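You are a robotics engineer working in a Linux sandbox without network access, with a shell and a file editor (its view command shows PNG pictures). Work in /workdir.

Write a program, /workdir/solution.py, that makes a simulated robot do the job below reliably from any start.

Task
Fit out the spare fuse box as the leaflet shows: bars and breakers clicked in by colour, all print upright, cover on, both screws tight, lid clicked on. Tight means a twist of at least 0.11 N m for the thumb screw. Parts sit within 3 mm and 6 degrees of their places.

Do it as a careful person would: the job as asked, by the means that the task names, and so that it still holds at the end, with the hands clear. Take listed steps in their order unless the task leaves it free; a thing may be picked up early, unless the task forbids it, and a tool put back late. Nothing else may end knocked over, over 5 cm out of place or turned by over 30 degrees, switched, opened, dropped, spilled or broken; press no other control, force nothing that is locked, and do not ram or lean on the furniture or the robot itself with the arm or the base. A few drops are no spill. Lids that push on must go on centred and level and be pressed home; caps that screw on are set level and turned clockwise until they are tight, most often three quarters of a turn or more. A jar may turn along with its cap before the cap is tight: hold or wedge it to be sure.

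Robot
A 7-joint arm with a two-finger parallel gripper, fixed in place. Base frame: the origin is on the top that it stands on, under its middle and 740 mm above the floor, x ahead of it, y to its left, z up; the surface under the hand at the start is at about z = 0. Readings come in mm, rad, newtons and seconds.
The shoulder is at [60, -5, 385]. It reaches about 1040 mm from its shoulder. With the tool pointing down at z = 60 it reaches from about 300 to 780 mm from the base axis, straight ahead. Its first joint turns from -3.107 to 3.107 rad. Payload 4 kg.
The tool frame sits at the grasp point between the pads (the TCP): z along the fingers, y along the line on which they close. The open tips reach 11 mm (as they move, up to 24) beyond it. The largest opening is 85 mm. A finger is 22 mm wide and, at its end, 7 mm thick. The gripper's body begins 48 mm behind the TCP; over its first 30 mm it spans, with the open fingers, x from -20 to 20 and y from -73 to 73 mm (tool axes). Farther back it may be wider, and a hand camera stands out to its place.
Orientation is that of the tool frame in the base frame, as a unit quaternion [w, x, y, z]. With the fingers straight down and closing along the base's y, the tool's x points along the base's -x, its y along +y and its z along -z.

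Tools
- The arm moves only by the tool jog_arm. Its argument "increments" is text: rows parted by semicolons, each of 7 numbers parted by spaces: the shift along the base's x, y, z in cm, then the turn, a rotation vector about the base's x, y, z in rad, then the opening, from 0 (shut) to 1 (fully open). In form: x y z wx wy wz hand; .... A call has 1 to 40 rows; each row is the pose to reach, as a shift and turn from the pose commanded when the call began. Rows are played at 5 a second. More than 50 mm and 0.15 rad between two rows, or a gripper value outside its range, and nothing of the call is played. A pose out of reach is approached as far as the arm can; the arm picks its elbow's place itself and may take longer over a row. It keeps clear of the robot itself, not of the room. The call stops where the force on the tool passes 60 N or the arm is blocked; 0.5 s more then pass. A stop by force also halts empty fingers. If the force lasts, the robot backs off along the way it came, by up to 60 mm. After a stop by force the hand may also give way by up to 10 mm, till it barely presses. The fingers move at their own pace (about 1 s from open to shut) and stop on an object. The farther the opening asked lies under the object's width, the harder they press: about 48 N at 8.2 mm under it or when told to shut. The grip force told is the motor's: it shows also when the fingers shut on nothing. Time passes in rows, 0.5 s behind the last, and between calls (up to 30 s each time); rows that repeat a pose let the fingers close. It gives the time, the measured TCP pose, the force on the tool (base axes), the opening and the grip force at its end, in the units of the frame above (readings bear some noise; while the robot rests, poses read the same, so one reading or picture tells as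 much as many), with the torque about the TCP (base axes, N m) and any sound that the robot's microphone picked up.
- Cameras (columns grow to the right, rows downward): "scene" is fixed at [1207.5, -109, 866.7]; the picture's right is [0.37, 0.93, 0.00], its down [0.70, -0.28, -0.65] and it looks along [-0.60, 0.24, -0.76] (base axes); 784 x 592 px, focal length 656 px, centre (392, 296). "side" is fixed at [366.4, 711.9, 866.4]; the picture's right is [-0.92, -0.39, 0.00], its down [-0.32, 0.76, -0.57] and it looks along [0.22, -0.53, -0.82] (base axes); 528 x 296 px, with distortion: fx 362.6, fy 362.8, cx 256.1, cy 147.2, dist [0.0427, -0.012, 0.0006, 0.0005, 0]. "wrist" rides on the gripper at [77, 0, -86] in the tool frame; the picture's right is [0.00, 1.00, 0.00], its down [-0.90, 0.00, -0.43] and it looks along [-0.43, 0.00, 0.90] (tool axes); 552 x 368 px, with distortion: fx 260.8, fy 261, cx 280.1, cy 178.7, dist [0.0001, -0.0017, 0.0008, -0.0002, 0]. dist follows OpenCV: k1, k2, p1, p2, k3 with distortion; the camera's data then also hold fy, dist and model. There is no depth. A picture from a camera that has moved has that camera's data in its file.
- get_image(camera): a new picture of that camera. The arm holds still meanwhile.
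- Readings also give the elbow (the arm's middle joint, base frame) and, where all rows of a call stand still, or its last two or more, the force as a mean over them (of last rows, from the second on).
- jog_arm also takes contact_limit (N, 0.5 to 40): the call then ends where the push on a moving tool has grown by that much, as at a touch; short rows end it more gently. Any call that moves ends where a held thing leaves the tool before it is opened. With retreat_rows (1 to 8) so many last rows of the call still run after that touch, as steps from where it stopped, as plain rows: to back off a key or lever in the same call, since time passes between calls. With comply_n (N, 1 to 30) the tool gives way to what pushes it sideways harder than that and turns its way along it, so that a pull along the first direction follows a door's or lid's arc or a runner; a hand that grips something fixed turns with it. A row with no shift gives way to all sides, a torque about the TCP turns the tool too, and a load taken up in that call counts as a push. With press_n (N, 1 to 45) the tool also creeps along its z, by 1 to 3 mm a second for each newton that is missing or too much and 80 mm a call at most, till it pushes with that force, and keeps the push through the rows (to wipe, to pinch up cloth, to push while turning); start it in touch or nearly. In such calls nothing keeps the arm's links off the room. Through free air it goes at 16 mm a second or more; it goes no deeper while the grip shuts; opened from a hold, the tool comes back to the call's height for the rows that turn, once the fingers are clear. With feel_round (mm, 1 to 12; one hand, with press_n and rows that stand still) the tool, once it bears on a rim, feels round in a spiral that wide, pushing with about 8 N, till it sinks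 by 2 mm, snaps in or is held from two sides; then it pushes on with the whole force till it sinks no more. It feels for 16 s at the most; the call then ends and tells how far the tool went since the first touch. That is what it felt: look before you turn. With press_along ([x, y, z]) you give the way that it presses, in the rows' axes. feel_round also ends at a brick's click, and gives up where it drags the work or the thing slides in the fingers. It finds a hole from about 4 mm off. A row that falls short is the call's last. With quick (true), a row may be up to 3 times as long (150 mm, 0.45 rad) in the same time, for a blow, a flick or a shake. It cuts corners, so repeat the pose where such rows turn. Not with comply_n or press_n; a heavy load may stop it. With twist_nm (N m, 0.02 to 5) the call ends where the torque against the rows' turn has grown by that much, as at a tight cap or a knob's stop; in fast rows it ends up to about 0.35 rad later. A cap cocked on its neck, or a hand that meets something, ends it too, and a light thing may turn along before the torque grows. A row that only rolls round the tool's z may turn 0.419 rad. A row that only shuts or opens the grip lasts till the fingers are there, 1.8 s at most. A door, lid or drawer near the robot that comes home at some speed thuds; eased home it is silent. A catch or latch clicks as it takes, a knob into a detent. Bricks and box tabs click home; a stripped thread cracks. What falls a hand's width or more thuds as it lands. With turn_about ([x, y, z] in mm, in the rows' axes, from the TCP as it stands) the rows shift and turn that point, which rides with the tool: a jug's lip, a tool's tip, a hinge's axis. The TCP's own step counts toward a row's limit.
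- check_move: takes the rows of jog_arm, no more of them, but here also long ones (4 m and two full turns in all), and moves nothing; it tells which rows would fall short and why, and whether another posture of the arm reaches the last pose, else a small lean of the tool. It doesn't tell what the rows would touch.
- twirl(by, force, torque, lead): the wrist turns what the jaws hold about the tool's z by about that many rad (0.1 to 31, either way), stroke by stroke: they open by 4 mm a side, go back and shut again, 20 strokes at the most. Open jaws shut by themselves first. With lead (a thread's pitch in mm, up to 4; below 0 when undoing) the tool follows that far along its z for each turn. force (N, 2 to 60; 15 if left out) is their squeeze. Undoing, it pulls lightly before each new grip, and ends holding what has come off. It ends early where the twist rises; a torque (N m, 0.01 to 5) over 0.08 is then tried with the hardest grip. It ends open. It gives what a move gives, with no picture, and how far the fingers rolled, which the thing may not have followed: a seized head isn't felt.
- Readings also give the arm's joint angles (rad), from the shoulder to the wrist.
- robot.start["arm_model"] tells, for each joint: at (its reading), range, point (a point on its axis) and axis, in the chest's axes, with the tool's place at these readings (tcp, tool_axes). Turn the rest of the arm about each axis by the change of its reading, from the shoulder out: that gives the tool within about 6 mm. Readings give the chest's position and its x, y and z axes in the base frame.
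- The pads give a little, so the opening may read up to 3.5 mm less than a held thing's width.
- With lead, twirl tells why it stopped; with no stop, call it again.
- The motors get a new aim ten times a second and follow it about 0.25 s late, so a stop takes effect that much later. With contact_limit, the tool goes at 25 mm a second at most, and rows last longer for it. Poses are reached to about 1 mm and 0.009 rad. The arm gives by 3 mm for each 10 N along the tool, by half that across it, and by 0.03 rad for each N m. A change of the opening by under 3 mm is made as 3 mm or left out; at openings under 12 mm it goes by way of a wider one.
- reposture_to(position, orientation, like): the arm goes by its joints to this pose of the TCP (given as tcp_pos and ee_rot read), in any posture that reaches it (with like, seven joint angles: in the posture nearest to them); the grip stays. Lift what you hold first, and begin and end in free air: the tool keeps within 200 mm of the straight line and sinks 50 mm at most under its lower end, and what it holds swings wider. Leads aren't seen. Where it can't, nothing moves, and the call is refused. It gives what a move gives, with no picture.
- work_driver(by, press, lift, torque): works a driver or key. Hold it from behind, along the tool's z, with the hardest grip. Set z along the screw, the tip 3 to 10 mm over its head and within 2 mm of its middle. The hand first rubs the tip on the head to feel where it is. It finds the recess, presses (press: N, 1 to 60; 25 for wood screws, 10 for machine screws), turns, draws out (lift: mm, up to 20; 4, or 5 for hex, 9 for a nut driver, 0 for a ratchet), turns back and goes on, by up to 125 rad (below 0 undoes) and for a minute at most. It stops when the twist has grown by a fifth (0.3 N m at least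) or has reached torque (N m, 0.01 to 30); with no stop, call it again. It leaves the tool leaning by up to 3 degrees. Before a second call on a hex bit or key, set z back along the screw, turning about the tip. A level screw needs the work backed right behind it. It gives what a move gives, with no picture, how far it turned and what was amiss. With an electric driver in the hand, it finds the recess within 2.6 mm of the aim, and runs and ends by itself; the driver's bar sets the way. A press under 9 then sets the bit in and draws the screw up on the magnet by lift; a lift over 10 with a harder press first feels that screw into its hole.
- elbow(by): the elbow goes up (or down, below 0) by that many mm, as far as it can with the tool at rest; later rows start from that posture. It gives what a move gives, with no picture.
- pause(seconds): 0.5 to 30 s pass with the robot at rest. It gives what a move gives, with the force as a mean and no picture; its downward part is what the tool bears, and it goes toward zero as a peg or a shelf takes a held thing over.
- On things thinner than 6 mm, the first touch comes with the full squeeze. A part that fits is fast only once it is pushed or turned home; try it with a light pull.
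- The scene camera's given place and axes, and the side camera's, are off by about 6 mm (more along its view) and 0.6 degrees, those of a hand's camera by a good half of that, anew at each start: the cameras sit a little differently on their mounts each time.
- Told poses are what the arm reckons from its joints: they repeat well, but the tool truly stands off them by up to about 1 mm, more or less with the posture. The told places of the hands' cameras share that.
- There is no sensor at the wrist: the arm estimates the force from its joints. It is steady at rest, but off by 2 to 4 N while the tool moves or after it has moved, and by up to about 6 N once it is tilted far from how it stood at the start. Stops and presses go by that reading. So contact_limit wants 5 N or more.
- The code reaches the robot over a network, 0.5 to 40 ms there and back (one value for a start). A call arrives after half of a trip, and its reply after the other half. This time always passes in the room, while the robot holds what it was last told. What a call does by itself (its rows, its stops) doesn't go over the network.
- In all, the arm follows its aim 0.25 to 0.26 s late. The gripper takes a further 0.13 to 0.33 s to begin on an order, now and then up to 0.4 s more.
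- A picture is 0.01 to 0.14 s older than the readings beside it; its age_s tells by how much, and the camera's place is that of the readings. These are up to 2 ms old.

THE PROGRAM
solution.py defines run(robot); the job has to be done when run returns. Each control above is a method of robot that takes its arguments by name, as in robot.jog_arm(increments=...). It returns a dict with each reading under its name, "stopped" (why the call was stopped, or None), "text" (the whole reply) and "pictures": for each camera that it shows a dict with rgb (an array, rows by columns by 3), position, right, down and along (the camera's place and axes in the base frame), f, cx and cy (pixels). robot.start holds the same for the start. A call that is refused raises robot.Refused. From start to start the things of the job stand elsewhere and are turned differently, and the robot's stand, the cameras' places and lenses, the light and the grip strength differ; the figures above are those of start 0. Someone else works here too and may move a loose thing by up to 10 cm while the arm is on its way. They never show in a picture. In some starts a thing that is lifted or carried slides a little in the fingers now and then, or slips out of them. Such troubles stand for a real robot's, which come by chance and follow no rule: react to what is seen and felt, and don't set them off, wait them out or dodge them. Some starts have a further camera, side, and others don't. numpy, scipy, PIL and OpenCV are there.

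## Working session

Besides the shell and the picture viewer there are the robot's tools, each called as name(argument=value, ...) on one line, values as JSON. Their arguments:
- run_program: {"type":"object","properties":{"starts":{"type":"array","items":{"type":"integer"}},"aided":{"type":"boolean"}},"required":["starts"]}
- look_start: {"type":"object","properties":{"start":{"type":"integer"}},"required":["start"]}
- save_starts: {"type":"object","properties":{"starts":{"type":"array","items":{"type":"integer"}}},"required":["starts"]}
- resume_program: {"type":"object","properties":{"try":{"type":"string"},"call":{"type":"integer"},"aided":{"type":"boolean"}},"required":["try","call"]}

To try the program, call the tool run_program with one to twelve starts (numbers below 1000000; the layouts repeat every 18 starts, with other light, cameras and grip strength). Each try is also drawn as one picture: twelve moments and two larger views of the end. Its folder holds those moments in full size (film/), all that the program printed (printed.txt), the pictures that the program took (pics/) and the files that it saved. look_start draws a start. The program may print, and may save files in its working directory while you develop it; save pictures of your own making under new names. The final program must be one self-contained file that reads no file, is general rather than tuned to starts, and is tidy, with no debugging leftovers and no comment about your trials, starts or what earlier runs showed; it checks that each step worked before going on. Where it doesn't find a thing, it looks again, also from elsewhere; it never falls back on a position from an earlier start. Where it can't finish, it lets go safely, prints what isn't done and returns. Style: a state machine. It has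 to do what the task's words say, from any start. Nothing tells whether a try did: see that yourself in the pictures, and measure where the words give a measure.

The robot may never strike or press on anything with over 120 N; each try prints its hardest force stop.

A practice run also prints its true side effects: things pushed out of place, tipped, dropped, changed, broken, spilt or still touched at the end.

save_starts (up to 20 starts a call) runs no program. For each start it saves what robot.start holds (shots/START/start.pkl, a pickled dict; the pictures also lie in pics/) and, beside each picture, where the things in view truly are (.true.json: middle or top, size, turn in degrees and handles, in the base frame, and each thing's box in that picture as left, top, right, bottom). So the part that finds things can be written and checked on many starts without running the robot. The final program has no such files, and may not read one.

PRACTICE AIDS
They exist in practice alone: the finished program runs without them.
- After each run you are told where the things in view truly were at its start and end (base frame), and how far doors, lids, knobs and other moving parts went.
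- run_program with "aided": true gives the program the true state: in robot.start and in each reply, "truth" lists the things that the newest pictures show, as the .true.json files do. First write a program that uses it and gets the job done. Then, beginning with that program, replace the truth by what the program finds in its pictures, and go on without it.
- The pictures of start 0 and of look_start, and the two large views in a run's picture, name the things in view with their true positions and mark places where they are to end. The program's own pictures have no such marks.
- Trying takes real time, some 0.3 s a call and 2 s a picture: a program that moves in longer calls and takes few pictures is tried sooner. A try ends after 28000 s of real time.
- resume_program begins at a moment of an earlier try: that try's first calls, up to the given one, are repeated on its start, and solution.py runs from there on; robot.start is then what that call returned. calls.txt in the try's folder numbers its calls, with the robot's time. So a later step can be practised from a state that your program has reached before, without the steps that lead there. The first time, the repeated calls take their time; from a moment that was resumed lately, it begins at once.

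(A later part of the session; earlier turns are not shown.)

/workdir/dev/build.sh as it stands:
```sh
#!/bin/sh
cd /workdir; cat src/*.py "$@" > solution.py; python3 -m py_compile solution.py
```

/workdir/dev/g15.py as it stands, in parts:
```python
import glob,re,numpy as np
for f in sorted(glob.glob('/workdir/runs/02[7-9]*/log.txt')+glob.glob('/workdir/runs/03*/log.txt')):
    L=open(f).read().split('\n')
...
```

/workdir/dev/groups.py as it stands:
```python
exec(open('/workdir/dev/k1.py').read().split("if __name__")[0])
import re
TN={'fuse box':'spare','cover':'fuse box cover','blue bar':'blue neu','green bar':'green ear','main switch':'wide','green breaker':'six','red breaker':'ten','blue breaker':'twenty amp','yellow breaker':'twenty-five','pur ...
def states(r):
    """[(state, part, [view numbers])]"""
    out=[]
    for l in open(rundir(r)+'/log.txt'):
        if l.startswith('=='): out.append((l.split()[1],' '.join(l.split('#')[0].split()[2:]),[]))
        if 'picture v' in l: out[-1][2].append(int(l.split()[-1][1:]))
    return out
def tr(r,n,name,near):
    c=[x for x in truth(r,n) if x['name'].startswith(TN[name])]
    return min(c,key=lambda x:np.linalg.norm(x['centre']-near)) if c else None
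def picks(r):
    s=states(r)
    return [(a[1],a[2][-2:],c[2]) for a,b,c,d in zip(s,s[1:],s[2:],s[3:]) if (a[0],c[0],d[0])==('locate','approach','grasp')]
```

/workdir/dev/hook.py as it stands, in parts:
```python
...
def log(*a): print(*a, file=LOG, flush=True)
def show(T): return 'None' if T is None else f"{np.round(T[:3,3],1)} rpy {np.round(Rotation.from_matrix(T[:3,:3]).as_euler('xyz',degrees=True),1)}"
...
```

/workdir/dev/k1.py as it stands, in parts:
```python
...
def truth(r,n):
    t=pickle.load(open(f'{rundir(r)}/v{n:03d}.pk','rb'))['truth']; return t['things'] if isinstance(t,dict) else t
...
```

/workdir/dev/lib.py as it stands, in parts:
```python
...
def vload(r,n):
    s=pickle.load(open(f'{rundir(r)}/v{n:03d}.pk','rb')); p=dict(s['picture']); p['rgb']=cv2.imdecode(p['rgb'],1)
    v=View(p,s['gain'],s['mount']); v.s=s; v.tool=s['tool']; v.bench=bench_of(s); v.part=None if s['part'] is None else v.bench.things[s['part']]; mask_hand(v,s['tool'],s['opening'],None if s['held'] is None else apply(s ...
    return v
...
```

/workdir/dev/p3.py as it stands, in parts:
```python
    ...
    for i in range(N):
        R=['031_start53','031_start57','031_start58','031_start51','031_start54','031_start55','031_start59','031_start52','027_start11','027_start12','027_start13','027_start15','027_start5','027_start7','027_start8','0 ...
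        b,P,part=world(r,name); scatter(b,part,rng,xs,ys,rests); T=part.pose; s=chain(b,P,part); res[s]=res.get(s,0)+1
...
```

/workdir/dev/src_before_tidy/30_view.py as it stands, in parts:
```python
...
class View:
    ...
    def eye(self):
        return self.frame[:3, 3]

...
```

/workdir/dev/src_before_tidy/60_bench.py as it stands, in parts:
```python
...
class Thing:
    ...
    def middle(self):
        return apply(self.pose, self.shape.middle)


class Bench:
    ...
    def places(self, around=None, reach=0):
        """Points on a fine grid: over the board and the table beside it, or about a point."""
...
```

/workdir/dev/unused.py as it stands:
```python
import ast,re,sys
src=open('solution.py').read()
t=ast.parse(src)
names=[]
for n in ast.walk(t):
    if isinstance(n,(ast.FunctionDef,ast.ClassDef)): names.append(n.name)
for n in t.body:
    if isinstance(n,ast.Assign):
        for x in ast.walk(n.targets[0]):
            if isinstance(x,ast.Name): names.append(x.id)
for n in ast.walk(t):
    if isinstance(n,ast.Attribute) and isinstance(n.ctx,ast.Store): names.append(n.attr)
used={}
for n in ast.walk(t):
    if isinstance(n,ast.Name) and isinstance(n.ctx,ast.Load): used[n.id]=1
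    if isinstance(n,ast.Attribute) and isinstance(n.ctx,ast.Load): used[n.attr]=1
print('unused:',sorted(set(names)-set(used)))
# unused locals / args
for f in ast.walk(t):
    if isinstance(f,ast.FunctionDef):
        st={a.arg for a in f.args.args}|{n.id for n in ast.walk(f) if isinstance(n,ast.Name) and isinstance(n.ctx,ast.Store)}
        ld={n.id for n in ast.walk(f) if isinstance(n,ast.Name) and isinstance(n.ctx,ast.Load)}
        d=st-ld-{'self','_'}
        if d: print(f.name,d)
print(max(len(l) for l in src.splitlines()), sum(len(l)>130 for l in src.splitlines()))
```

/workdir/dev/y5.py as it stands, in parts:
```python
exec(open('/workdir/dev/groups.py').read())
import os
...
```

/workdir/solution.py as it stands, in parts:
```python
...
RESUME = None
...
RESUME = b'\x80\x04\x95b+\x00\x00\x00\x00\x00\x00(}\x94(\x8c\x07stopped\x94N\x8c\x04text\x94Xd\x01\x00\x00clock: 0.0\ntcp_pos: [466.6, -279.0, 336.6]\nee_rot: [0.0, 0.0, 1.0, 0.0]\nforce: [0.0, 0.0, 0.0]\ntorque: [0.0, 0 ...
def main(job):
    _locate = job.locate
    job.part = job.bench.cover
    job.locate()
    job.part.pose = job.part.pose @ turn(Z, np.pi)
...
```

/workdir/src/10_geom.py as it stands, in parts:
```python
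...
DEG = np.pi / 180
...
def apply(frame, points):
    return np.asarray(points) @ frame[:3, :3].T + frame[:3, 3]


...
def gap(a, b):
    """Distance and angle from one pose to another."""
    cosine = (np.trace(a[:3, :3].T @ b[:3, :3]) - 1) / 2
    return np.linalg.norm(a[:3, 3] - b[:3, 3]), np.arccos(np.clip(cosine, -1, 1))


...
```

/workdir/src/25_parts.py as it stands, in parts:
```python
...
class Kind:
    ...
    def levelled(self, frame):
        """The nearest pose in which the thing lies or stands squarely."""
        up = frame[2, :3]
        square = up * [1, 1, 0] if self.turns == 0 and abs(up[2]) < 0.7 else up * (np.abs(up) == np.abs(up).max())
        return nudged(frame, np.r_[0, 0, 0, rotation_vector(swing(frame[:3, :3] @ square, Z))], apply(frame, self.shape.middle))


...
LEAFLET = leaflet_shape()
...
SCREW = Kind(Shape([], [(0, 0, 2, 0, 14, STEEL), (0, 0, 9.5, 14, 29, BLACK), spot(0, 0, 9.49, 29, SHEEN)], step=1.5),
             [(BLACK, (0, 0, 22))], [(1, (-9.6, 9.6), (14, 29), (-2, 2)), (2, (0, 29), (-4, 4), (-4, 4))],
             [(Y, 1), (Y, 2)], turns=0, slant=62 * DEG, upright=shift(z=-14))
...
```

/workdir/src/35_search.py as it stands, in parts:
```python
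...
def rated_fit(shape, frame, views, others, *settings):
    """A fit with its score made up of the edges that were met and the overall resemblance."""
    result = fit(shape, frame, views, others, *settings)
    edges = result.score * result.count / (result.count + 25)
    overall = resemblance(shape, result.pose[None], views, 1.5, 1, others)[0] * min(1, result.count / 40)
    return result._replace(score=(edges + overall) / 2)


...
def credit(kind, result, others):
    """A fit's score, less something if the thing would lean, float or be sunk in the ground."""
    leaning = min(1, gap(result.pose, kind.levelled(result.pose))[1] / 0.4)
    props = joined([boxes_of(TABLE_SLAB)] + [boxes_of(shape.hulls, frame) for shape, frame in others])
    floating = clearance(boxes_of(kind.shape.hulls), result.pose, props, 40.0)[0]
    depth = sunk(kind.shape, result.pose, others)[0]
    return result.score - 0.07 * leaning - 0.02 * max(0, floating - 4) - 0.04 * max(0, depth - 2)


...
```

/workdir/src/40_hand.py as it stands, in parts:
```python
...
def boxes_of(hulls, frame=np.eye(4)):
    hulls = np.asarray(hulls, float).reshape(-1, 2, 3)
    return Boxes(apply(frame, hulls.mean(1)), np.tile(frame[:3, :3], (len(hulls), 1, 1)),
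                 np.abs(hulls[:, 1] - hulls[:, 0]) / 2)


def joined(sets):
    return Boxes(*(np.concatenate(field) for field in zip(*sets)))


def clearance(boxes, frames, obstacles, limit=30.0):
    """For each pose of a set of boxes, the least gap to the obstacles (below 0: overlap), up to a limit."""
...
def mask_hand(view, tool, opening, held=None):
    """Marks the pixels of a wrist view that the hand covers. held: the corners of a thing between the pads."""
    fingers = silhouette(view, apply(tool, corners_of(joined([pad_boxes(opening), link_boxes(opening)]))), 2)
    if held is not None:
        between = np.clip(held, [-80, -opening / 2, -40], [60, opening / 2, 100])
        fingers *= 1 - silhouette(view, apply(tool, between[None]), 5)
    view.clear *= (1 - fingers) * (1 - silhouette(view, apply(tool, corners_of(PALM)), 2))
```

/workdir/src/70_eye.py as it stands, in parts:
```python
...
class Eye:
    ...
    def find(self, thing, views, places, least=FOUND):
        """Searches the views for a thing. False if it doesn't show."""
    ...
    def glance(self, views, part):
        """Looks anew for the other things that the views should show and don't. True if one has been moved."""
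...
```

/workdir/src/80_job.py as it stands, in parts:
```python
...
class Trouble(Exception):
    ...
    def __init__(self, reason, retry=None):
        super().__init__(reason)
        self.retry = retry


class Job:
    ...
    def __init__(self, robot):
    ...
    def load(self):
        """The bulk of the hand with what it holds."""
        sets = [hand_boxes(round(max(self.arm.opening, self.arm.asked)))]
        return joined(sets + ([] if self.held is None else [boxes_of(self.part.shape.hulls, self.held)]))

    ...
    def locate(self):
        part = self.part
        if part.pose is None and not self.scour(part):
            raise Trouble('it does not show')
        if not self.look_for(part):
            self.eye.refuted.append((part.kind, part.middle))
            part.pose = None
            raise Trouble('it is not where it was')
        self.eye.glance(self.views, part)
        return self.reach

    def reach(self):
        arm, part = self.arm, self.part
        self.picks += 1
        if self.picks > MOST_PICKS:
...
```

```bash
cd /workdir; grep -n "==\|TROUBLE\|find \|track " runs/035_start60/log.txt | cut -c1-220 | sed -n 1,140p
```

```text
1:== locate cover #335 t=572 real=471
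8:   find cover True [ 863.6 -208.    10.7] rpy [  0.    0.  -46.1] moved [0.19 0.39 0.69] 0.1deg (1.6s)
10:== reach cover #339 t=578 real=478
13:== approach cover #340 t=586 real=484
17:   track cover True moved [-0.06 -0.12  0.01] 0.0deg TRUE [  3.7  -0.2 134.9] err [-0.6 -0.2 -1. ] tilt 0/0  (0.6s)
22:   track cover True moved [-0.02 -0.06 -0.03] 0.0deg TRUE [ 8.5  0.3 80.8] err [-0.6 -0.2 -1. ] tilt 0/0  (0.7s)
27:   track cover True moved [-0.01 -0.03  0.01] 0.0deg TRUE [11.1 -0.  45.5] err [-0.5 -0.2 -1. ] tilt 0/0  (0.8s)
28:== grasp cover #345 t=592 real=491
33:== bring cover #348 t=596 real=496
38:   track fuse box True moved [0.43 0.02 0.  ] 0.1deg TRUE [-28.3 110.7 140.5] err [-0.8 -0.3 -0.9] tilt 0/0  (1.0s)
43:   track fuse box True moved [0. 0. 0.] 0.0deg TRUE [-24.    1.8 128.4] err [-0.8 -0.3 -0.9] tilt 0/0  (0.1s)
48:   track fuse box True moved [0. 0. 0.] 0.0deg TRUE [-6.9  0.8 88.7] err [-0.8 -0.3 -0.9] tilt 0/0  (0.1s)
49:== seat cover #354 t=609 real=513
54:== press cover #357 t=614 real=519
57:== check cover #359 t=617 real=522
64:   find cover True [543.8 -48.6  32.9] rpy [  0.    0.1 -44.8] moved [-0.65  0.35  0.95] 179.9deg (1.4s)
65:!! TROUBLE cover it has not stayed in its place 
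66:== locate cover #363 t=620 real=527
73:   find cover True [543.7 -48.8  32.9] rpy [ -0.    0.  -44.8] moved [-0.04 -0.19 -0.03] 0.1deg (1.5s)
75:== reach cover #367 t=627 real=533
78:== approach cover #368 t=632 real=537
82:   track cover True moved [ 0.05 -0.03 -0.12] 0.1deg TRUE [  4.2  -0.  127.3] err [-1.7  0.  -0.6] tilt 0/0  (1.0s)
87:   track cover True moved [ 0.07  0.   -0.1 ] 0.1deg TRUE [ 5.3 -0.1 72.2] err [-1.6 -0.  -0.5] tilt 0/0  (1.0s)
92:   track cover True moved [ 0.06 -0.04 -0.02] 0.0deg TRUE [ 4.2  0.1 37.9] err [-1.5 -0.  -0.5] tilt 0/0  (1.2s)
93:== grasp cover #373 t=639 real=546
98:== bring cover #376 t=644 real=552
104:   track fuse box True moved [0.27 0.04 0.  ] 0.2deg TRUE [  15.3 -109.7  141. ] err [ 0.9  0.5 -0.6] tilt 0/0  (0.8s)
109:   track fuse box True moved [0. 0. 0.] 0.0deg TRUE [ 14.4  -0.1 128.2] err [ 0.9  0.5 -0.6] tilt 0/0  (0.1s)
114:   track fuse box True moved [0. 0. 0.] 0.0deg TRUE [ 8.3 -1.5 84.6] err [ 0.9  0.5 -0.6] tilt 0/0  (0.1s)
115:== seat cover #383 t=660 real=573
120:== press cover #386 t=665 real=580
123:== check cover #388 t=670 real=584
130:   find cover True [544.1 -47.8  33.2] rpy [ -0.    0.  134.9] moved [-0.57  1.19  1.17] 0.0deg (1.5s)
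131:== note cover #392 t=674 real=590 cpu=22 mem=248
132:== choose cover #392 t=674 real=590
133:== locate left screw #392 t=674 real=590
142:   find left screw True [358.9  44.1  20.1] rpy [-90.  -18.5 -45. ] moved [ 0.39 -0.2   0.28] 98.5deg (2.7s)
144:== reach left screw #398 t=683 real=600
147:== approach left screw #399 t=696 real=613
151:   track left screw True moved [-0.07 -0.03  0.16] 0.9deg TRUE [ 30.    2.6 112.1] err [-0.5 -2.   0.2] tilt 90/90  (0.4s)
156:   track left screw True moved [-0.08  0.05  0.04] 0.5deg TRUE [ 8.7  1.4 59.6] err [-0.5 -2.   0.2] tilt 90/90  (0.5s)
160:   track left screw False moved [0. 0. 0.] 0.0deg TRUE [-4.3  1.7 28.5] err [-0.5 -2.   0.2] tilt 90/90  (0.3s)
162:!! TROUBLE left screw it is not where it was 
163:== locate left screw #405 t=704 real=621
172:   find left screw True [319.   99.4  20.2] rpy [-90.   85.  -69.2] moved [-39.78  55.33  -0.09] 23.4deg (2.2s)
174:== reach left screw #411 t=710 real=629
177:== approach left screw #412 t=721 real=641
181:   track left screw True moved [ 0.15 -0.04 -0.02] 0.2deg TRUE [ 31.3   1.1 111. ] err [-0.8 -1.   0.6] tilt 90/90  (0.3s)
186:   track left screw True moved [-0.17 -0.03  0.05] 0.1deg TRUE [ 8.6  0.4 60. ] err [-1.  -1.1  0.7] tilt 90/90  (0.4s)
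191:   track left screw True moved [-0.12 -0.01 -0.09] 0.0deg TRUE [-4.   1.2 27.9] err [-1.  -1.1  0.9] tilt 90/90  (0.4s)
192:== grasp left screw #417 t=727 real=647
197:== bring left screw #420 t=731 real=651
202:   track cover True moved [-0.29 -0.54 -0.  ] 0.0deg TRUE [-64.8  99.9  50.3] err [-0.   1.3 -0. ] tilt 0/0  (0.5s)
207:   track cover True moved [ 0.04 -0.29  0.  ] 0.0deg TRUE [-52.2  98.2  35.1] err [0.1 1.2 0.1] tilt 0/0  (0.5s)
208:== seat left screw #424 t=740 real=663
213:== press left screw #427 t=744 real=668
216:== check left screw #429 t=747 real=670
226:   find left screw True [ 618.3 -122.8   61.7] rpy [  0.    0.  -46.9] moved [ 0.19  0.07 -0.61] 73.2deg (2.8s)
227:== note left screw #436 t=755 real=679 cpu=48 mem=275
228:== choose left screw #436 t=755 real=679
229:== locate right screw #436 t=755 real=679
235:   find right screw True [286.2 -50.8  63.5] rpy [-127.1  -51.4   91.7]  (1.3s)
244:   find right screw True [238.2 -27.8 103.8] rpy [80.5 -4.2 53.8] moved [-47.96  22.95  40.36] 173.1deg (2.3s)
246:== reach right screw #446 t=769 real=693
248:== shove right screw #446 t=769 real=700
252:   track right screw False moved [0. 0. 0.] 0.0deg TRUE [212.  -47.2  95.1] err [-167.    46.3   10.7] tilt 90/81  (0.3s)
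253:!! TROUBLE right screw it is not where it was 
254:== locate right screw #448 t=781 real=709
263:   find right screw True [357.  -35.3   6.3] rpy [ 56.4 -34.7 -32.2] moved [118.79  -7.5  -97.54] 122.7deg (1.6s)
265:== reach right screw #454 t=789 real=718
268:== approach right screw #455 t=800 real=732
271:   track right screw False moved [0. 0. 0.] 0.0deg TRUE [ 77.6 -62.   90. ] err [-73.9  62.5  22.7] tilt 90/63  (0.3s)
273:!! TROUBLE right screw it is not where it was 
274:== locate right screw #457 t=802 real=734
282:   find right screw False [357.  -35.3   6.3] rpy [   0.    62.9 -142.9] moved [0. 0. 0.] 0.0deg (2.6s)
283:!! TROUBLE right screw it is not where it was 
284:== recover right screw #463 t=808 real=742
286:== survey right screw #464 t=813 real=745
298:   find cover True [544.2 -48.   32. ] rpy [  0.   0. 135.] moved [0.29 0.61 0.  ] 0.0deg (2.8s)
301:   find screw holder True [321.2  68.9  10.1] rpy [  7.7   0.2 135.5] moved [-1.17 -1.64 -0.42] 7.7deg (0.8s)
303:   find right screw True [358.7  43.1  22.1] rpy [ 162.    83.8 -152.7]  (2.4s)
306:   find lid True [ 709.5 -329.4   10. ] rpy [ -0.  -0. 135.] moved [-0.07 -0.52  0.07] 0.1deg (0.8s)
307:== choose right screw #473 t=822 real=758
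308:== locate right screw #473 t=822 real=758
317:   find right screw True [359.   43.6  20. ] rpy [ 89.5  86.5 132.8] moved [ 0.33  0.58 -2.06] 6.5deg (2.1s)
319:== reach right screw #479 t=836 real=770
322:== approach right screw #480 t=849 real=783
326:   track right screw True moved [-0.27  0.12 -0.17] 0.2deg TRUE [ 17.8   1.5 112.8] err [-0.5 -1.6  0.6] tilt 90/90  (0.4s)
331:   track right screw True moved [ 0.38 -0.09  0.24] 1.2deg TRUE [ 4.3  1.5 58.7] err [-0.5 -1.6  0.3] tilt 90/90  (0.4s)
336:   track right screw True moved [-0.07  0.02  0.  ] 0.0deg TRUE [-6.2  1.7 26.2] err [-0.5 -1.7  0.3] tilt 90/90  (0.5s)
337:== grasp right screw #485 t=855 real=789
342:== bring right screw #488 t=859 real=794
347:   track cover True moved [ 0.02 -0.32  0.  ] 0.0deg TRUE [-21.8 -92.4 104.1] err [-0.3  0.9 -0.4] tilt 0/0  (0.4s)
352:   track cover True moved [-0.29 -0.16 -0.  ] 0.0deg TRUE [ -1.9 -92.3  90.3] err [-0.1  1.2 -0.2] tilt 0/0  (0.4s)
353:== seat right screw #492 t=867 real=804
358:== press right screw #495 t=871 real=810
361:== check right screw #497 t=874 real=813
371:   find right screw True [469.9  25.6  61.8] rpy [ 0.  -0.  73.3] moved [ 0.21 -0.2  -0.53] 178.3deg (2.9s)
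372:== note right screw #504 t=882 real=823 cpu=95 mem=289
373:== choose right screw #504 t=882 real=823
```

```bash
cd /workdir; sed -n '157,161p;229,282p' runs/035_start60/log.txt | cut -c1-170; cat dev/v.py
```

```text
   #403 t=702 jog_ax4 conta=7.0 -> [386.7  70.2  37.1] F[1.1 3.  1.7] w29.7  
   #404 picture v030
   refit left screw x1 0.39 n106 moved [-2.38 -3.92 -0.67] 1.5deg (0.1s)
   track left screw False moved [0. 0. 0.] 0.0deg TRUE [-4.3  1.7 28.5] err [-0.5 -2.   0.2] tilt 90/90  (0.3s)
   #405 t=704 jog_ax6  -> [411.6  94.9 121.1] F[-0.1  2.   0.3] w29.7  
== locate right screw #436 t=755 real=679
   #437 t=761 jog_ax11  -> [267.8 129.6 142.3] F[1.2 1.3 3.3] w29.7  
   #438 picture v044
   #439 t=763 jog_ax8  -> [260.2 199.1 141.5] F[-0.6  1.3  2.4] w29.7  
   #440 picture v045
   refit right screw x2 0.50 n82  (0.1s)
   find right screw True [286.2 -50.8  63.5] rpy [-127.1  -51.4   91.7]  (1.3s)
   #441 t=766 jog_ax7  -> [310.6 -23.7 126.9] F[-0.2  3.8  2.4] w29.7  
   #442 picture v046
   #443 t=768 jog_ax6  -> [295.2  -7.6 126.2] F[ 0.9  1.5 -0.9] w29.7  
   #444 picture v047
   #445 t=769 jog_ax2  -> [295.3  -7.7 126.1] F[ 0.9  1.5 -0.9] w29.7  
   #446 picture v048
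   refit right screw x3 -0.07 n234 moved [ 0.1  -0.41 -5.46] 22.1deg (0.1s)
   refit right screw x3 0.58 n233 moved [-47.96  22.95  40.36] 173.1deg (0.1s)
   find right screw True [238.2 -27.8 103.8] rpy [80.5 -4.2 53.8] moved [-47.96  22.95  40.36] 173.1deg (2.3s)
   glance False (0.1s)
== reach right screw #446 t=769 real=693
   plan None (6.4s)
== shove right screw #446 t=769 real=700
   #447 t=781 jog_ax10  -> [211.4  27.9 193.5] F[ 1.9  0.9 -1.8] w0.0  
   #448 picture v049
   refit right screw x1 0.21 n134 moved [-5.88 -0.61  2.38] 9.7deg (0.1s)
   track right screw False moved [0. 0. 0.] 0.0deg TRUE [212.  -47.2  95.1] err [-167.    46.3   10.7] tilt 90/81  (0.3s)
!! TROUBLE right screw it is not where it was 
== locate right screw #448 t=781 real=709
   #449 t=784 jog_ax7  -> [269.8 -24.2 182.4] F[-0.6  2.7  1.9] w0.0  
   #450 picture v050
   #451 t=786 jog_ax8  -> [272.2 -42.1 183.2] F[1.2 2.7 3.3] w0.0  
   #452 picture v051
   #453 t=789 jog_ax12  -> [270.1   0.1 175.3] F[ 2.8  1.8 -0.7] w0.0  
   #454 picture v052
   refit right screw x3 0.19 n400 moved [-1.58 -1.9  -0.03] 4.5deg (0.1s)
   refit right screw x3 0.49 n56 moved [118.79  -7.5  -97.54] 122.7deg (0.1s)
   find right screw True [357.  -35.3   6.3] rpy [ 56.4 -34.7 -32.2] moved [118.79  -7.5  -97.54] 122.7deg (1.6s)
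   glance False (0.1s)
== reach right screw #454 t=789 real=718
   plan final=False w=19.2 tool [-21.6   0.   23.2] rpy [180.  75. 180.] lean 116>15 goal [ 739.5 -172.2   19.5] rpy [-82.6  90.  142.4] (7.3s)
   #455 t=800 jog_ax7  -> [362.1 -31.2 123.9] F[0.3 0.9 2.5] w28.8  
== approach right screw #455 t=800 real=732
   #456 picture v053
   refit right screw x1 0.22 n118 moved [ 3.15  2.38 -0.48] 1.9deg (0.1s)
   track right screw False moved [0. 0. 0.] 0.0deg TRUE [ 77.6 -62.   90. ] err [-73.9  62.5  22.7] tilt 90/63  (0.3s)
   #457 t=802 jog_ax6  -> [362.  -31.2 124.1] F[-0.3  1.   2.3] w28.8  
!! TROUBLE right screw it is not where it was 
== locate right screw #457 t=802 real=734
   #458 t=802 jog_ax2  -> [348.  -42.1  93.2] F[-0.1  1.7  2. ] w28.8  
   #459 picture v054
   #460 t=805 jog_ax8  -> [369.  -49.2  89.8] F[0.4 1.8 2.8] w28.8  
   #461 picture v055
   #462 t=808 jog_ax16  -> [346.7  -1.2  81.3] F[ 0.8  0.6 -0.9] w28.8  
   #463 picture v056
   refit right screw x3 0.13 n370 moved [-3.49  1.26  0.51] 2.3deg (0.1s)
   find right screw False [357.  -35.3   6.3] rpy [   0.    62.9 -142.9] moved [0. 0. 0.] 0.0deg (2.6s)
exec(open('/workdir/dev/lib.py').read())
# v.py run mode k cols n n n ; mode r = raw, d = drawn part+box ; crop via env C
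import os
r,mode,k,cols=sys.argv[1],sys.argv[2],float(sys.argv[3]),int(sys.argv[4]); crop=eval(os.environ.get('C','None')); ims=[]
for n in map(int,sys.argv[5:]):
    v=vload(r,n); b=v.bench
    im=raw(v,k,crop) if mode=='r' else draw(v,[(t.shape,t.pose) for t in b.things if t.pose is not None and (mode=='a' or t in (v.part,b.box))],k,crop,b.others())
    cv2.putText(im,str(n),(5,18),0,0.6,(0,255,255),2); ims.append(im)
mont(ims,'/workdir/v/o.png',cols)
```

```bash
cd /workdir; export OMP_NUM_THREADS=1 OPENBLAS_NUM_THREADS=1; python3 dev/v.py 035_start60 d 1.1 3 30 44 45 46 47 48 50 51 52
```

```text
(no output)
```

View /workdir/v/o.png

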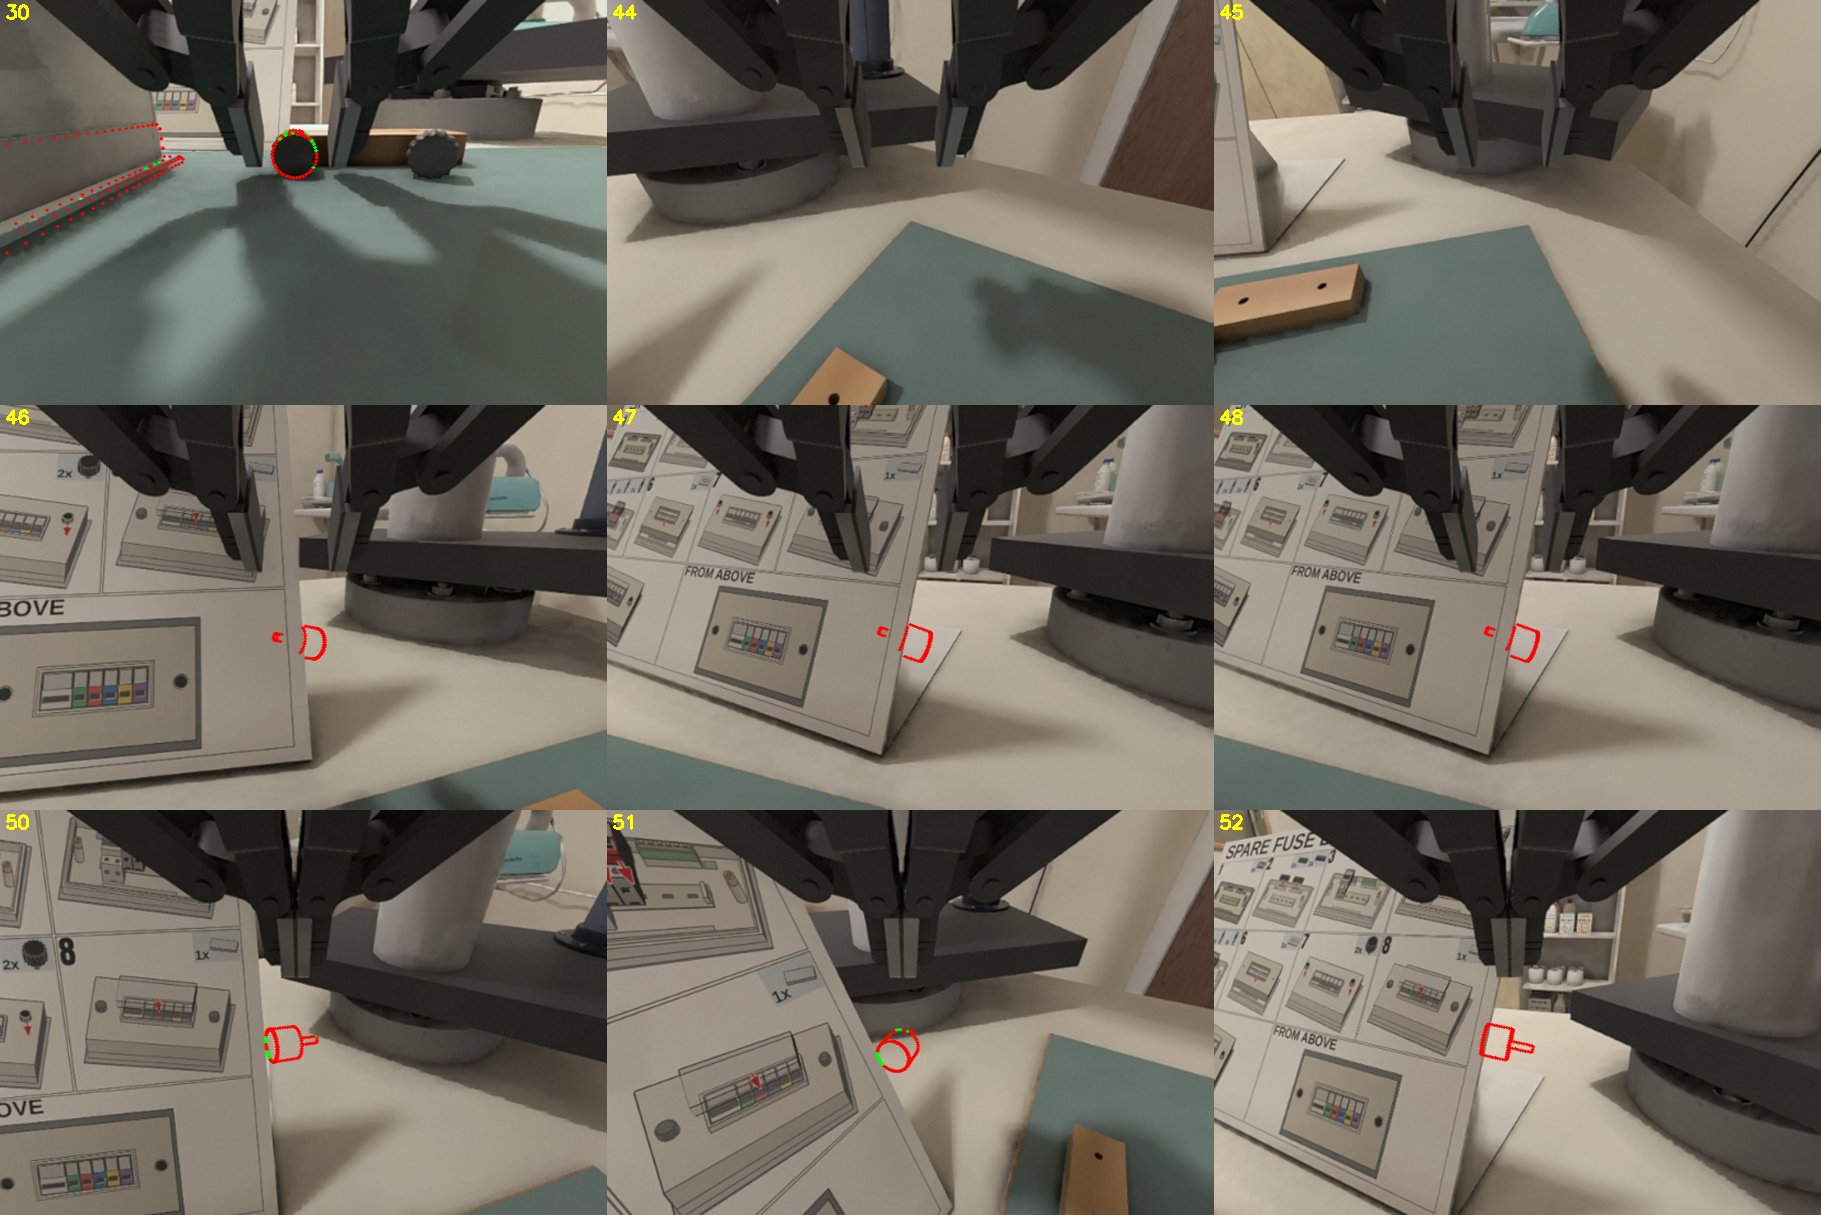

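```bash
cd /workdir; for d in runs/02[6-9]* runs/03[12]*; do [ -f $d/log.txt ] && awk -v d=$d '/^== choose/{exit} /find .* False/{print d, $2,$3}' $d/log.txt; done; echo; grep -h "TROUBLE" runs/029*/log.txt runs/03[12]*/log.txt | sort | uniq -c | sort -rn
```

```text
runs/029_start42 right screw
runs/032_start60 right screw

      6 !! TROUBLE main switch it is not where it was 
      6 !! TROUBLE green bar it is not where it was 
      5 !! TROUBLE main switch the hand met something 
      5 !! TROUBLE lid it is not where it was 
      3 !! TROUBLE right screw it is not where it was 
      3 !! TROUBLE main switch it has left the fingers 
      2 !! TROUBLE red breaker it has left the fingers 
      2 !! TROUBLE green breaker it has left the fingers 
      2 !! TROUBLE green bar it has left the fingers 
      2 !! TROUBLE green bar it does not go into its place 
      2 !! TROUBLE cover it does not go into its place 
      1 !! TROUBLE right screw it has left the fingers 
      1 !! TROUBLE purple breaker it has left the fingers 
      1 !! TROUBLE main switch the fingers did not shut on it 
      1 !! TROUBLE left screw it has left the fingers 
      1 !! TROUBLE green bar the box is not where it was 
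      1 !! TROUBLE cover it has not stayed in its place 
      1 !! TROUBLE cover it has left the fingers 
      1 !! TROUBLE blue bar it is not where it was 
      1 !! TROUBLE blue bar it has left the fingers 
```

```bash
cd /workdir; python3 - <<'EOF'
def sub(f,a,b):
    s=open(f).read(); assert s.count(a)==1,(f,a,s.count(a)); open(f,'w').write(s.replace(a,b))
sub('src/35_search.py','''[boxes_of(shape.hulls, frame) for shape, frame in others])
    floating''','''[boxes_of(shape.hulls, frame) for shape, frame in others if shape is not LEAFLET])
    floating''')
sub('src/80_job.py','''        self.eye.glance(self.views, part)
        return self.reach
''','''        self.eye.glance(self.views, part)
        for screw in self.bench.screws:
            if screw.pose is None:      # what was too small to be found from afar may show in these close views
                self.eye.find(screw, self.views, self.bench.places(part.middle, 130))
        return self.reach
''')
EOF
dev/build.sh; cat > dev/y6.py <<'EOF'
exec(open('/workdir/dev/groups.py').read())
from multiprocessing import Pool
def eye_of(b):
    e=Eye.__new__(Eye); e.bench=b; e.refuted=[]; return e
def ghost():
    r='035_start60'
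    for ks,around in (((44,45),None),((46,47,48),1),((50,51,52),1)):
        vs=[vload(r,k) for k in ks]; b=vs[0].bench; e=eye_of(b); t=b.screws[1]
        pl=b.places(t.middle,130) if around else b.places(apply(b.board,(400,150,10)),250)
        print(ks,e.find(t,vs,pl),t.pose is not None and show(t.pose),flush=True)
def one(r):
    """drop the knowledge of each screw in turn at every locate: is it found rightly, or not at all?"""
    out=[]
    for st,name,ks in states(r):
        if st=='locate' and len(ks)>=2 and name not in('right screw','lid'):
            try: nx=vload(r,ks[-1]+1)
            except Exception: continue
            b=nx.bench; part=[x for x in b.things if x.name==name][0]; t=b.screws[1]
            if part.pose is None or t.fitted: continue
            known=t.pose; t.pose=None; vs=[vload(r,k) for k in ks[-3:]]
            if eye_of(b).find(t,vs,b.places(part.middle,130)):
                c=[x['centre'] for k in ks for x in truth(r,k) if x['name'].startswith('thumb')]
                err=min([np.linalg.norm(t.middle-x) for x in c]+[999]); out.append(('ok' if err<6 else 'GHOST',r,name,round(err),np.round(t.middle)))
            else: out.append(('none',))
    return out
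ghost()
with Pool(2) as p: R=sum(p.map(one,['032_start60','029_start42','032_start61','032_start63','032_start64','031_start52','031_start57','031_start58'],1),[])
import collections; print(collections.Counter(x[0] for x in R))
for x in R:
    if x[0]=='GHOST' or x[0]=='ok' and x[1][-2:] in('60','42'): print(x)
EOF
export OMP_NUM_THREADS=1 OPENBLAS_NUM_THREADS=1; time python3 dev/y6.py
```

```text
(44, 45) False False
(46, 47, 48) False [286.21 -50.79  63.46] rpy [-127.09  -51.35   91.71]
(50, 51, 52) True [353.32 -23.67  14.04] rpy [-59.56  25.97 141.43]
Counter({'none': 84, 'GHOST': 24, 'ok': 18})
('GHOST', '032_start60', 'main switch', 191, array([377., 277.,  88.]))
('GHOST', '032_start60', 'green breaker', 87, array([422., 120.,  44.]))
('GHOST', '032_start60', 'red breaker', 11, array([336., 114.,  19.]))
('ok', '032_start60', 'yellow breaker', 2, array([332., 105.,  20.]))
('ok', '032_start60', 'left screw', 2, array([370.,  54.,  20.]))
('GHOST', '029_start42', 'main switch', 252, array([324., 355.,  39.]))
('GHOST', '029_start42', 'main switch', 248, array([313., 351.,  34.]))
('GHOST', '029_start42', 'main switch', 248, array([318., 351.,  11.]))
('GHOST', '032_start61', 'blue bar', 134, array([543., 134.,  35.]))
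('GHOST', '032_start61', 'green bar', 156, array([563.,  95.,  48.]))
('GHOST', '032_start61', 'green bar', 124, array([396., 243.,  32.]))
('GHOST', '032_start63', 'blue bar', 256, array([449., 358.,  30.]))
('GHOST', '032_start63', 'green bar', 326, array([707., -65.,  48.]))
('GHOST', '032_start63', 'main switch', 237, array([555., 303.,  32.]))
('GHOST', '032_start63', 'main switch', 319, array([720., -23.,  54.]))
('GHOST', '032_start63', 'green breaker', 237, array([441., 339.,  36.]))
('GHOST', '032_start63', 'red breaker', 8, array([432., 108.,  25.]))
('GHOST', '032_start63', 'cover', 615, array([ 969., -186.,   66.]))
('GHOST', '032_start64', 'blue bar', 173, array([529., 130.,  43.]))
('GHOST', '031_start52', 'green bar', 115, array([486., 111.,  36.]))
('GHOST', '031_start52', 'main switch', 160, array([322., 282.,  41.]))
('GHOST', '031_start52', 'purple breaker', 283, array([410., 383.,  46.]))
('GHOST', '031_start57', 'blue bar', 257, array([418., 262.,  34.]))
('GHOST', '031_start57', 'green bar', 269, array([ 629., -186.,   38.]))
('GHOST', '031_start58', 'green bar', 213, array([497., 197.,  25.]))
('GHOST', '031_start58', 'green breaker', 109, array([427., 117.,  33.]))
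real	1m33.335s
user	2m55.362s
sys	0m1.927s
```

```bash
cd /workdir; python3 - <<'EOF'
def sub(f,a,b):
    s=open(f).read(); assert s.count(a)==1,(f,a,s.count(a)); open(f,'w').write(s.replace(a,b))
sub('src/80_job.py','''        for screw in self.bench.screws:
            if screw.pose is None:      # what was too small to be found from afar may show in these close views
                self.eye.find(screw, self.views, self.bench.places(part.middle, 130))
''','''        for twin in self.bench.screws:
            if part.kind is SCREW and twin.pose is None:        # left unknown, it could be taken for this one
                self.eye.find(twin, self.views, self.bench.places(part.middle, 130))
''')
EOF
dev/build.sh; cat > dev/y7.py <<'EOF'
exec(open('/workdir/dev/groups.py').read())
from multiprocessing import Pool
import os
def eye_of(b):
    e=Eye.__new__(Eye); e.bench=b; e.refuted=[]; return e
def feats(t,vs,b):
    others=b.others(t); res=rated_fit(t.shape,t.pose,vs,others,[.3]*3+[.002]*3,(2,))
    each=[rated_fit(t.shape,t.pose,[v],others,[.3]*3+[.002]*3,(2,)) for v in vs]
    solid=joined([boxes_of(s.hulls,f) for s,f in others])
    bulk=t.shape.hulls[1]
    return dict(belief=credit(t.kind,res,others),score=res.score,count=res.count,each=[round(float(x.score),2) for x in each],n=[int(x.count) for x in each],
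                lean=gap(t.pose,t.kind.levelled(t.pose))[1]/DEG,over=-clearance(boxes_of(bulk),t.pose,solid,5.)[0],z=t.middle[2])
def one(r):
    out=[]
    for st,name,ks in states(r):
        if st in('locate','check','survey') and len(ks)>=2:
            try: nx=vload(r,ks[-1]+1)
            except Exception: continue
            b=nx.bench; c=[x['centre'] for k in ks for x in truth(r,k) if x['name'].startswith('thumb')]
            err=lambda t:min([np.linalg.norm(t.middle-x) for x in c]+[999])
            vs=[vload(r,k) for k in ks[-3:]] if st!='survey' else [vload(r,k) for k in ks]
            if st=='survey':
                for v in vs: v.__init__(v.picture,nx.s['gain'],nx.s['mount']); mask_hand(v,v.tool,v.s['opening'])
                for t in b.screws:
                    if t.pose is not None and not t.fitted: out.append(('survey' if err(t)<8 else 'surveyGHOST',r,name,feats(t,vs,b)))
                continue
            part=[x for x in b.things if x.name==name][0]
            if part.pose is None: continue
            if part.kind is SCREW:
                part.fitted=False; out.append((st if err(part)<6 else st+'GHOST',r,name,feats(part,vs,b))); continue
            t=b.screws[1]
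            if t.fitted or r[:3] not in('031','032'): continue
            t.pose=None
            if eye_of(b).find(t,vs,b.places(part.middle,130)): out.append(('side' if err(t)<12 else 'sideGHOST',r,name,feats(t,vs,b)))
    return out
ds=[os.path.basename(d) for d in sorted(glob.glob('/workdir/runs/02[7-9]*')+glob.glob('/workdir/runs/03[125]*')) if os.path.exists(d+'/log.txt')]
with Pool(2) as p: R=sum(p.map(one,ds,1),[])
pickle.dump(R,open('/workdir/dev/y7.pk','wb'))
EOF
cat > dev/y8.py <<'EOF'
import pickle,numpy as np
R=pickle.load(open('/workdir/dev/y7.pk','rb'))
for g in sorted({x[0] for x in R}):
    F=[x[3] for x in R if x[0]==g]; print(g,len(F))
    for f in F: f['second']=sorted(f['each'])[-2]
    for k in('belief','count','second','lean','over','z'): print('    ',k,np.round(np.percentile([f[k] for f in F],[0,5,25,50,75,95,100]),2))
EOF
export OMP_NUM_THREADS=1 OPENBLAS_NUM_THREADS=1; time python3 dev/y7.py; python3 dev/y8.py
```

```text
check 72
     belief [0.56 0.62 0.7  0.72 0.75 0.81 0.86]
     count [358.   383.   385.   386.   408.25 413.   414.  ]
     second [0.41 0.47 0.57 0.59 0.63 0.69 0.7 ]
     lean [0. 0. 0. 0. 0. 0. 0.]
     over [-4.3 -4.3 -4.3 -4.3 -4.3 -4.3 -4.3]
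     z [76.8 76.8 76.8 76.8 76.8 76.8 76.8]
locate 126
     belief [0.46 0.51 0.56 0.61 0.67 0.73 0.75]
     count [284.   366.62 392.   403.   413.   439.75 454.  ]
     second [0.39 0.43 0.47 0.53 0.57 0.62 0.65]
     lean [0.   0.   0.   0.01 0.02 0.03 9.26]
     over [-5.   -5.   -0.64 -0.38 -0.03  1.53  2.63]
     z [ 9.41 10.   19.5  19.86 20.14 26.7  27.29]
locateGHOST 16
     belief [-0.79 -0.79 -0.45 -0.19  0.25  0.37  0.38]
     count [  0.     0.    53.75 163.5  246.75 363.   384.  ]
     second [0.   0.   0.   0.08 0.28 0.44 0.51]
     lean [0.000e+00 1.000e-02 1.391e+01 2.341e+01 3.098e+01 4.192e+01 4.357e+01]
     over [-5.   -5.   -5.   -5.   -0.91  3.36  5.2 ]
     z [ 12.87  29.6   41.24  71.38 105.25 109.89 112.8 ]
side 25
     belief [0.42 0.43 0.47 0.55 0.61 0.67 0.7 ]
     count [ 62. 134. 198. 265. 277. 304. 306.]
     second [0.   0.   0.36 0.42 0.52 0.56 0.59]
     lean [0.   0.   0.   0.01 0.01 4.87 5.99]
     over [-1.51 -0.24  0.06  0.35  0.77  1.86  2.58]
     z [19.21 19.49 19.65 20.56 26.47 26.75 26.8 ]
sideGHOST 38
     belief [0.33 0.4  0.43 0.45 0.5  0.56 0.57]
     count [ 46.    53.95  99.25 135.   185.   229.25 243.  ]
     second [0.   0.   0.   0.3  0.4  0.47 0.5 ]
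     lean [0.000e+00 0.000e+00 2.000e-02 2.340e+01 3.151e+01 4.198e+01 4.279e+01]
     over [-5.   -5.   -1.98  0.18 13.26 15.27 15.74]
     z [ 9.51 20.96 30.58 45.05 55.48 89.75 92.5 ]
survey 105
     belief [0.32 0.49 0.55 0.61 0.66 0.72 0.78]
     count [139.  178.6 277.  384.  478.  696.  753. ]
     second [0.   0.34 0.46 0.52 0.57 0.62 0.69]
     lean [0.000e+00 0.000e+00 0.000e+00 1.000e-02 1.000e-02 9.520e+00 1.271e+01]
     over [-5.   -5.   -0.62  0.38  1.49  2.25  2.84]
     z [ 8.32  9.49 13.03 19.79 26.03 26.73 27.27]
surveyGHOST 38
     belief [-0.76 -0.31 -0.17 -0.04 -0.03  0.44  0.56]
     count [  0.    0.    0.    0.    0.  315.4 532. ]
     second [0.   0.   0.   0.   0.   0.43 0.51]
     lean [ 0.    0.   10.56 13.08 13.7  16.6  36.75]
     over [-5.   -5.   -5.   -5.   -5.    0.59  0.92]
     z [ 7.02  8.97 11.03 18.6  26.98 47.08 95.59]
real	3m26.836s
user	6m35.106s
sys	0m3.010s
```

```bash
cd /workdir; dev/build.sh; python3 dev/unused.py; cp solution.py dev/final_c.py; md5sum solution.py; grep -c "RESUME\|pickle" solution.py
```

```text
unused: []
130 0
ebc56e7b76fb0180de6165d8e48f9603  solution.py
0
```

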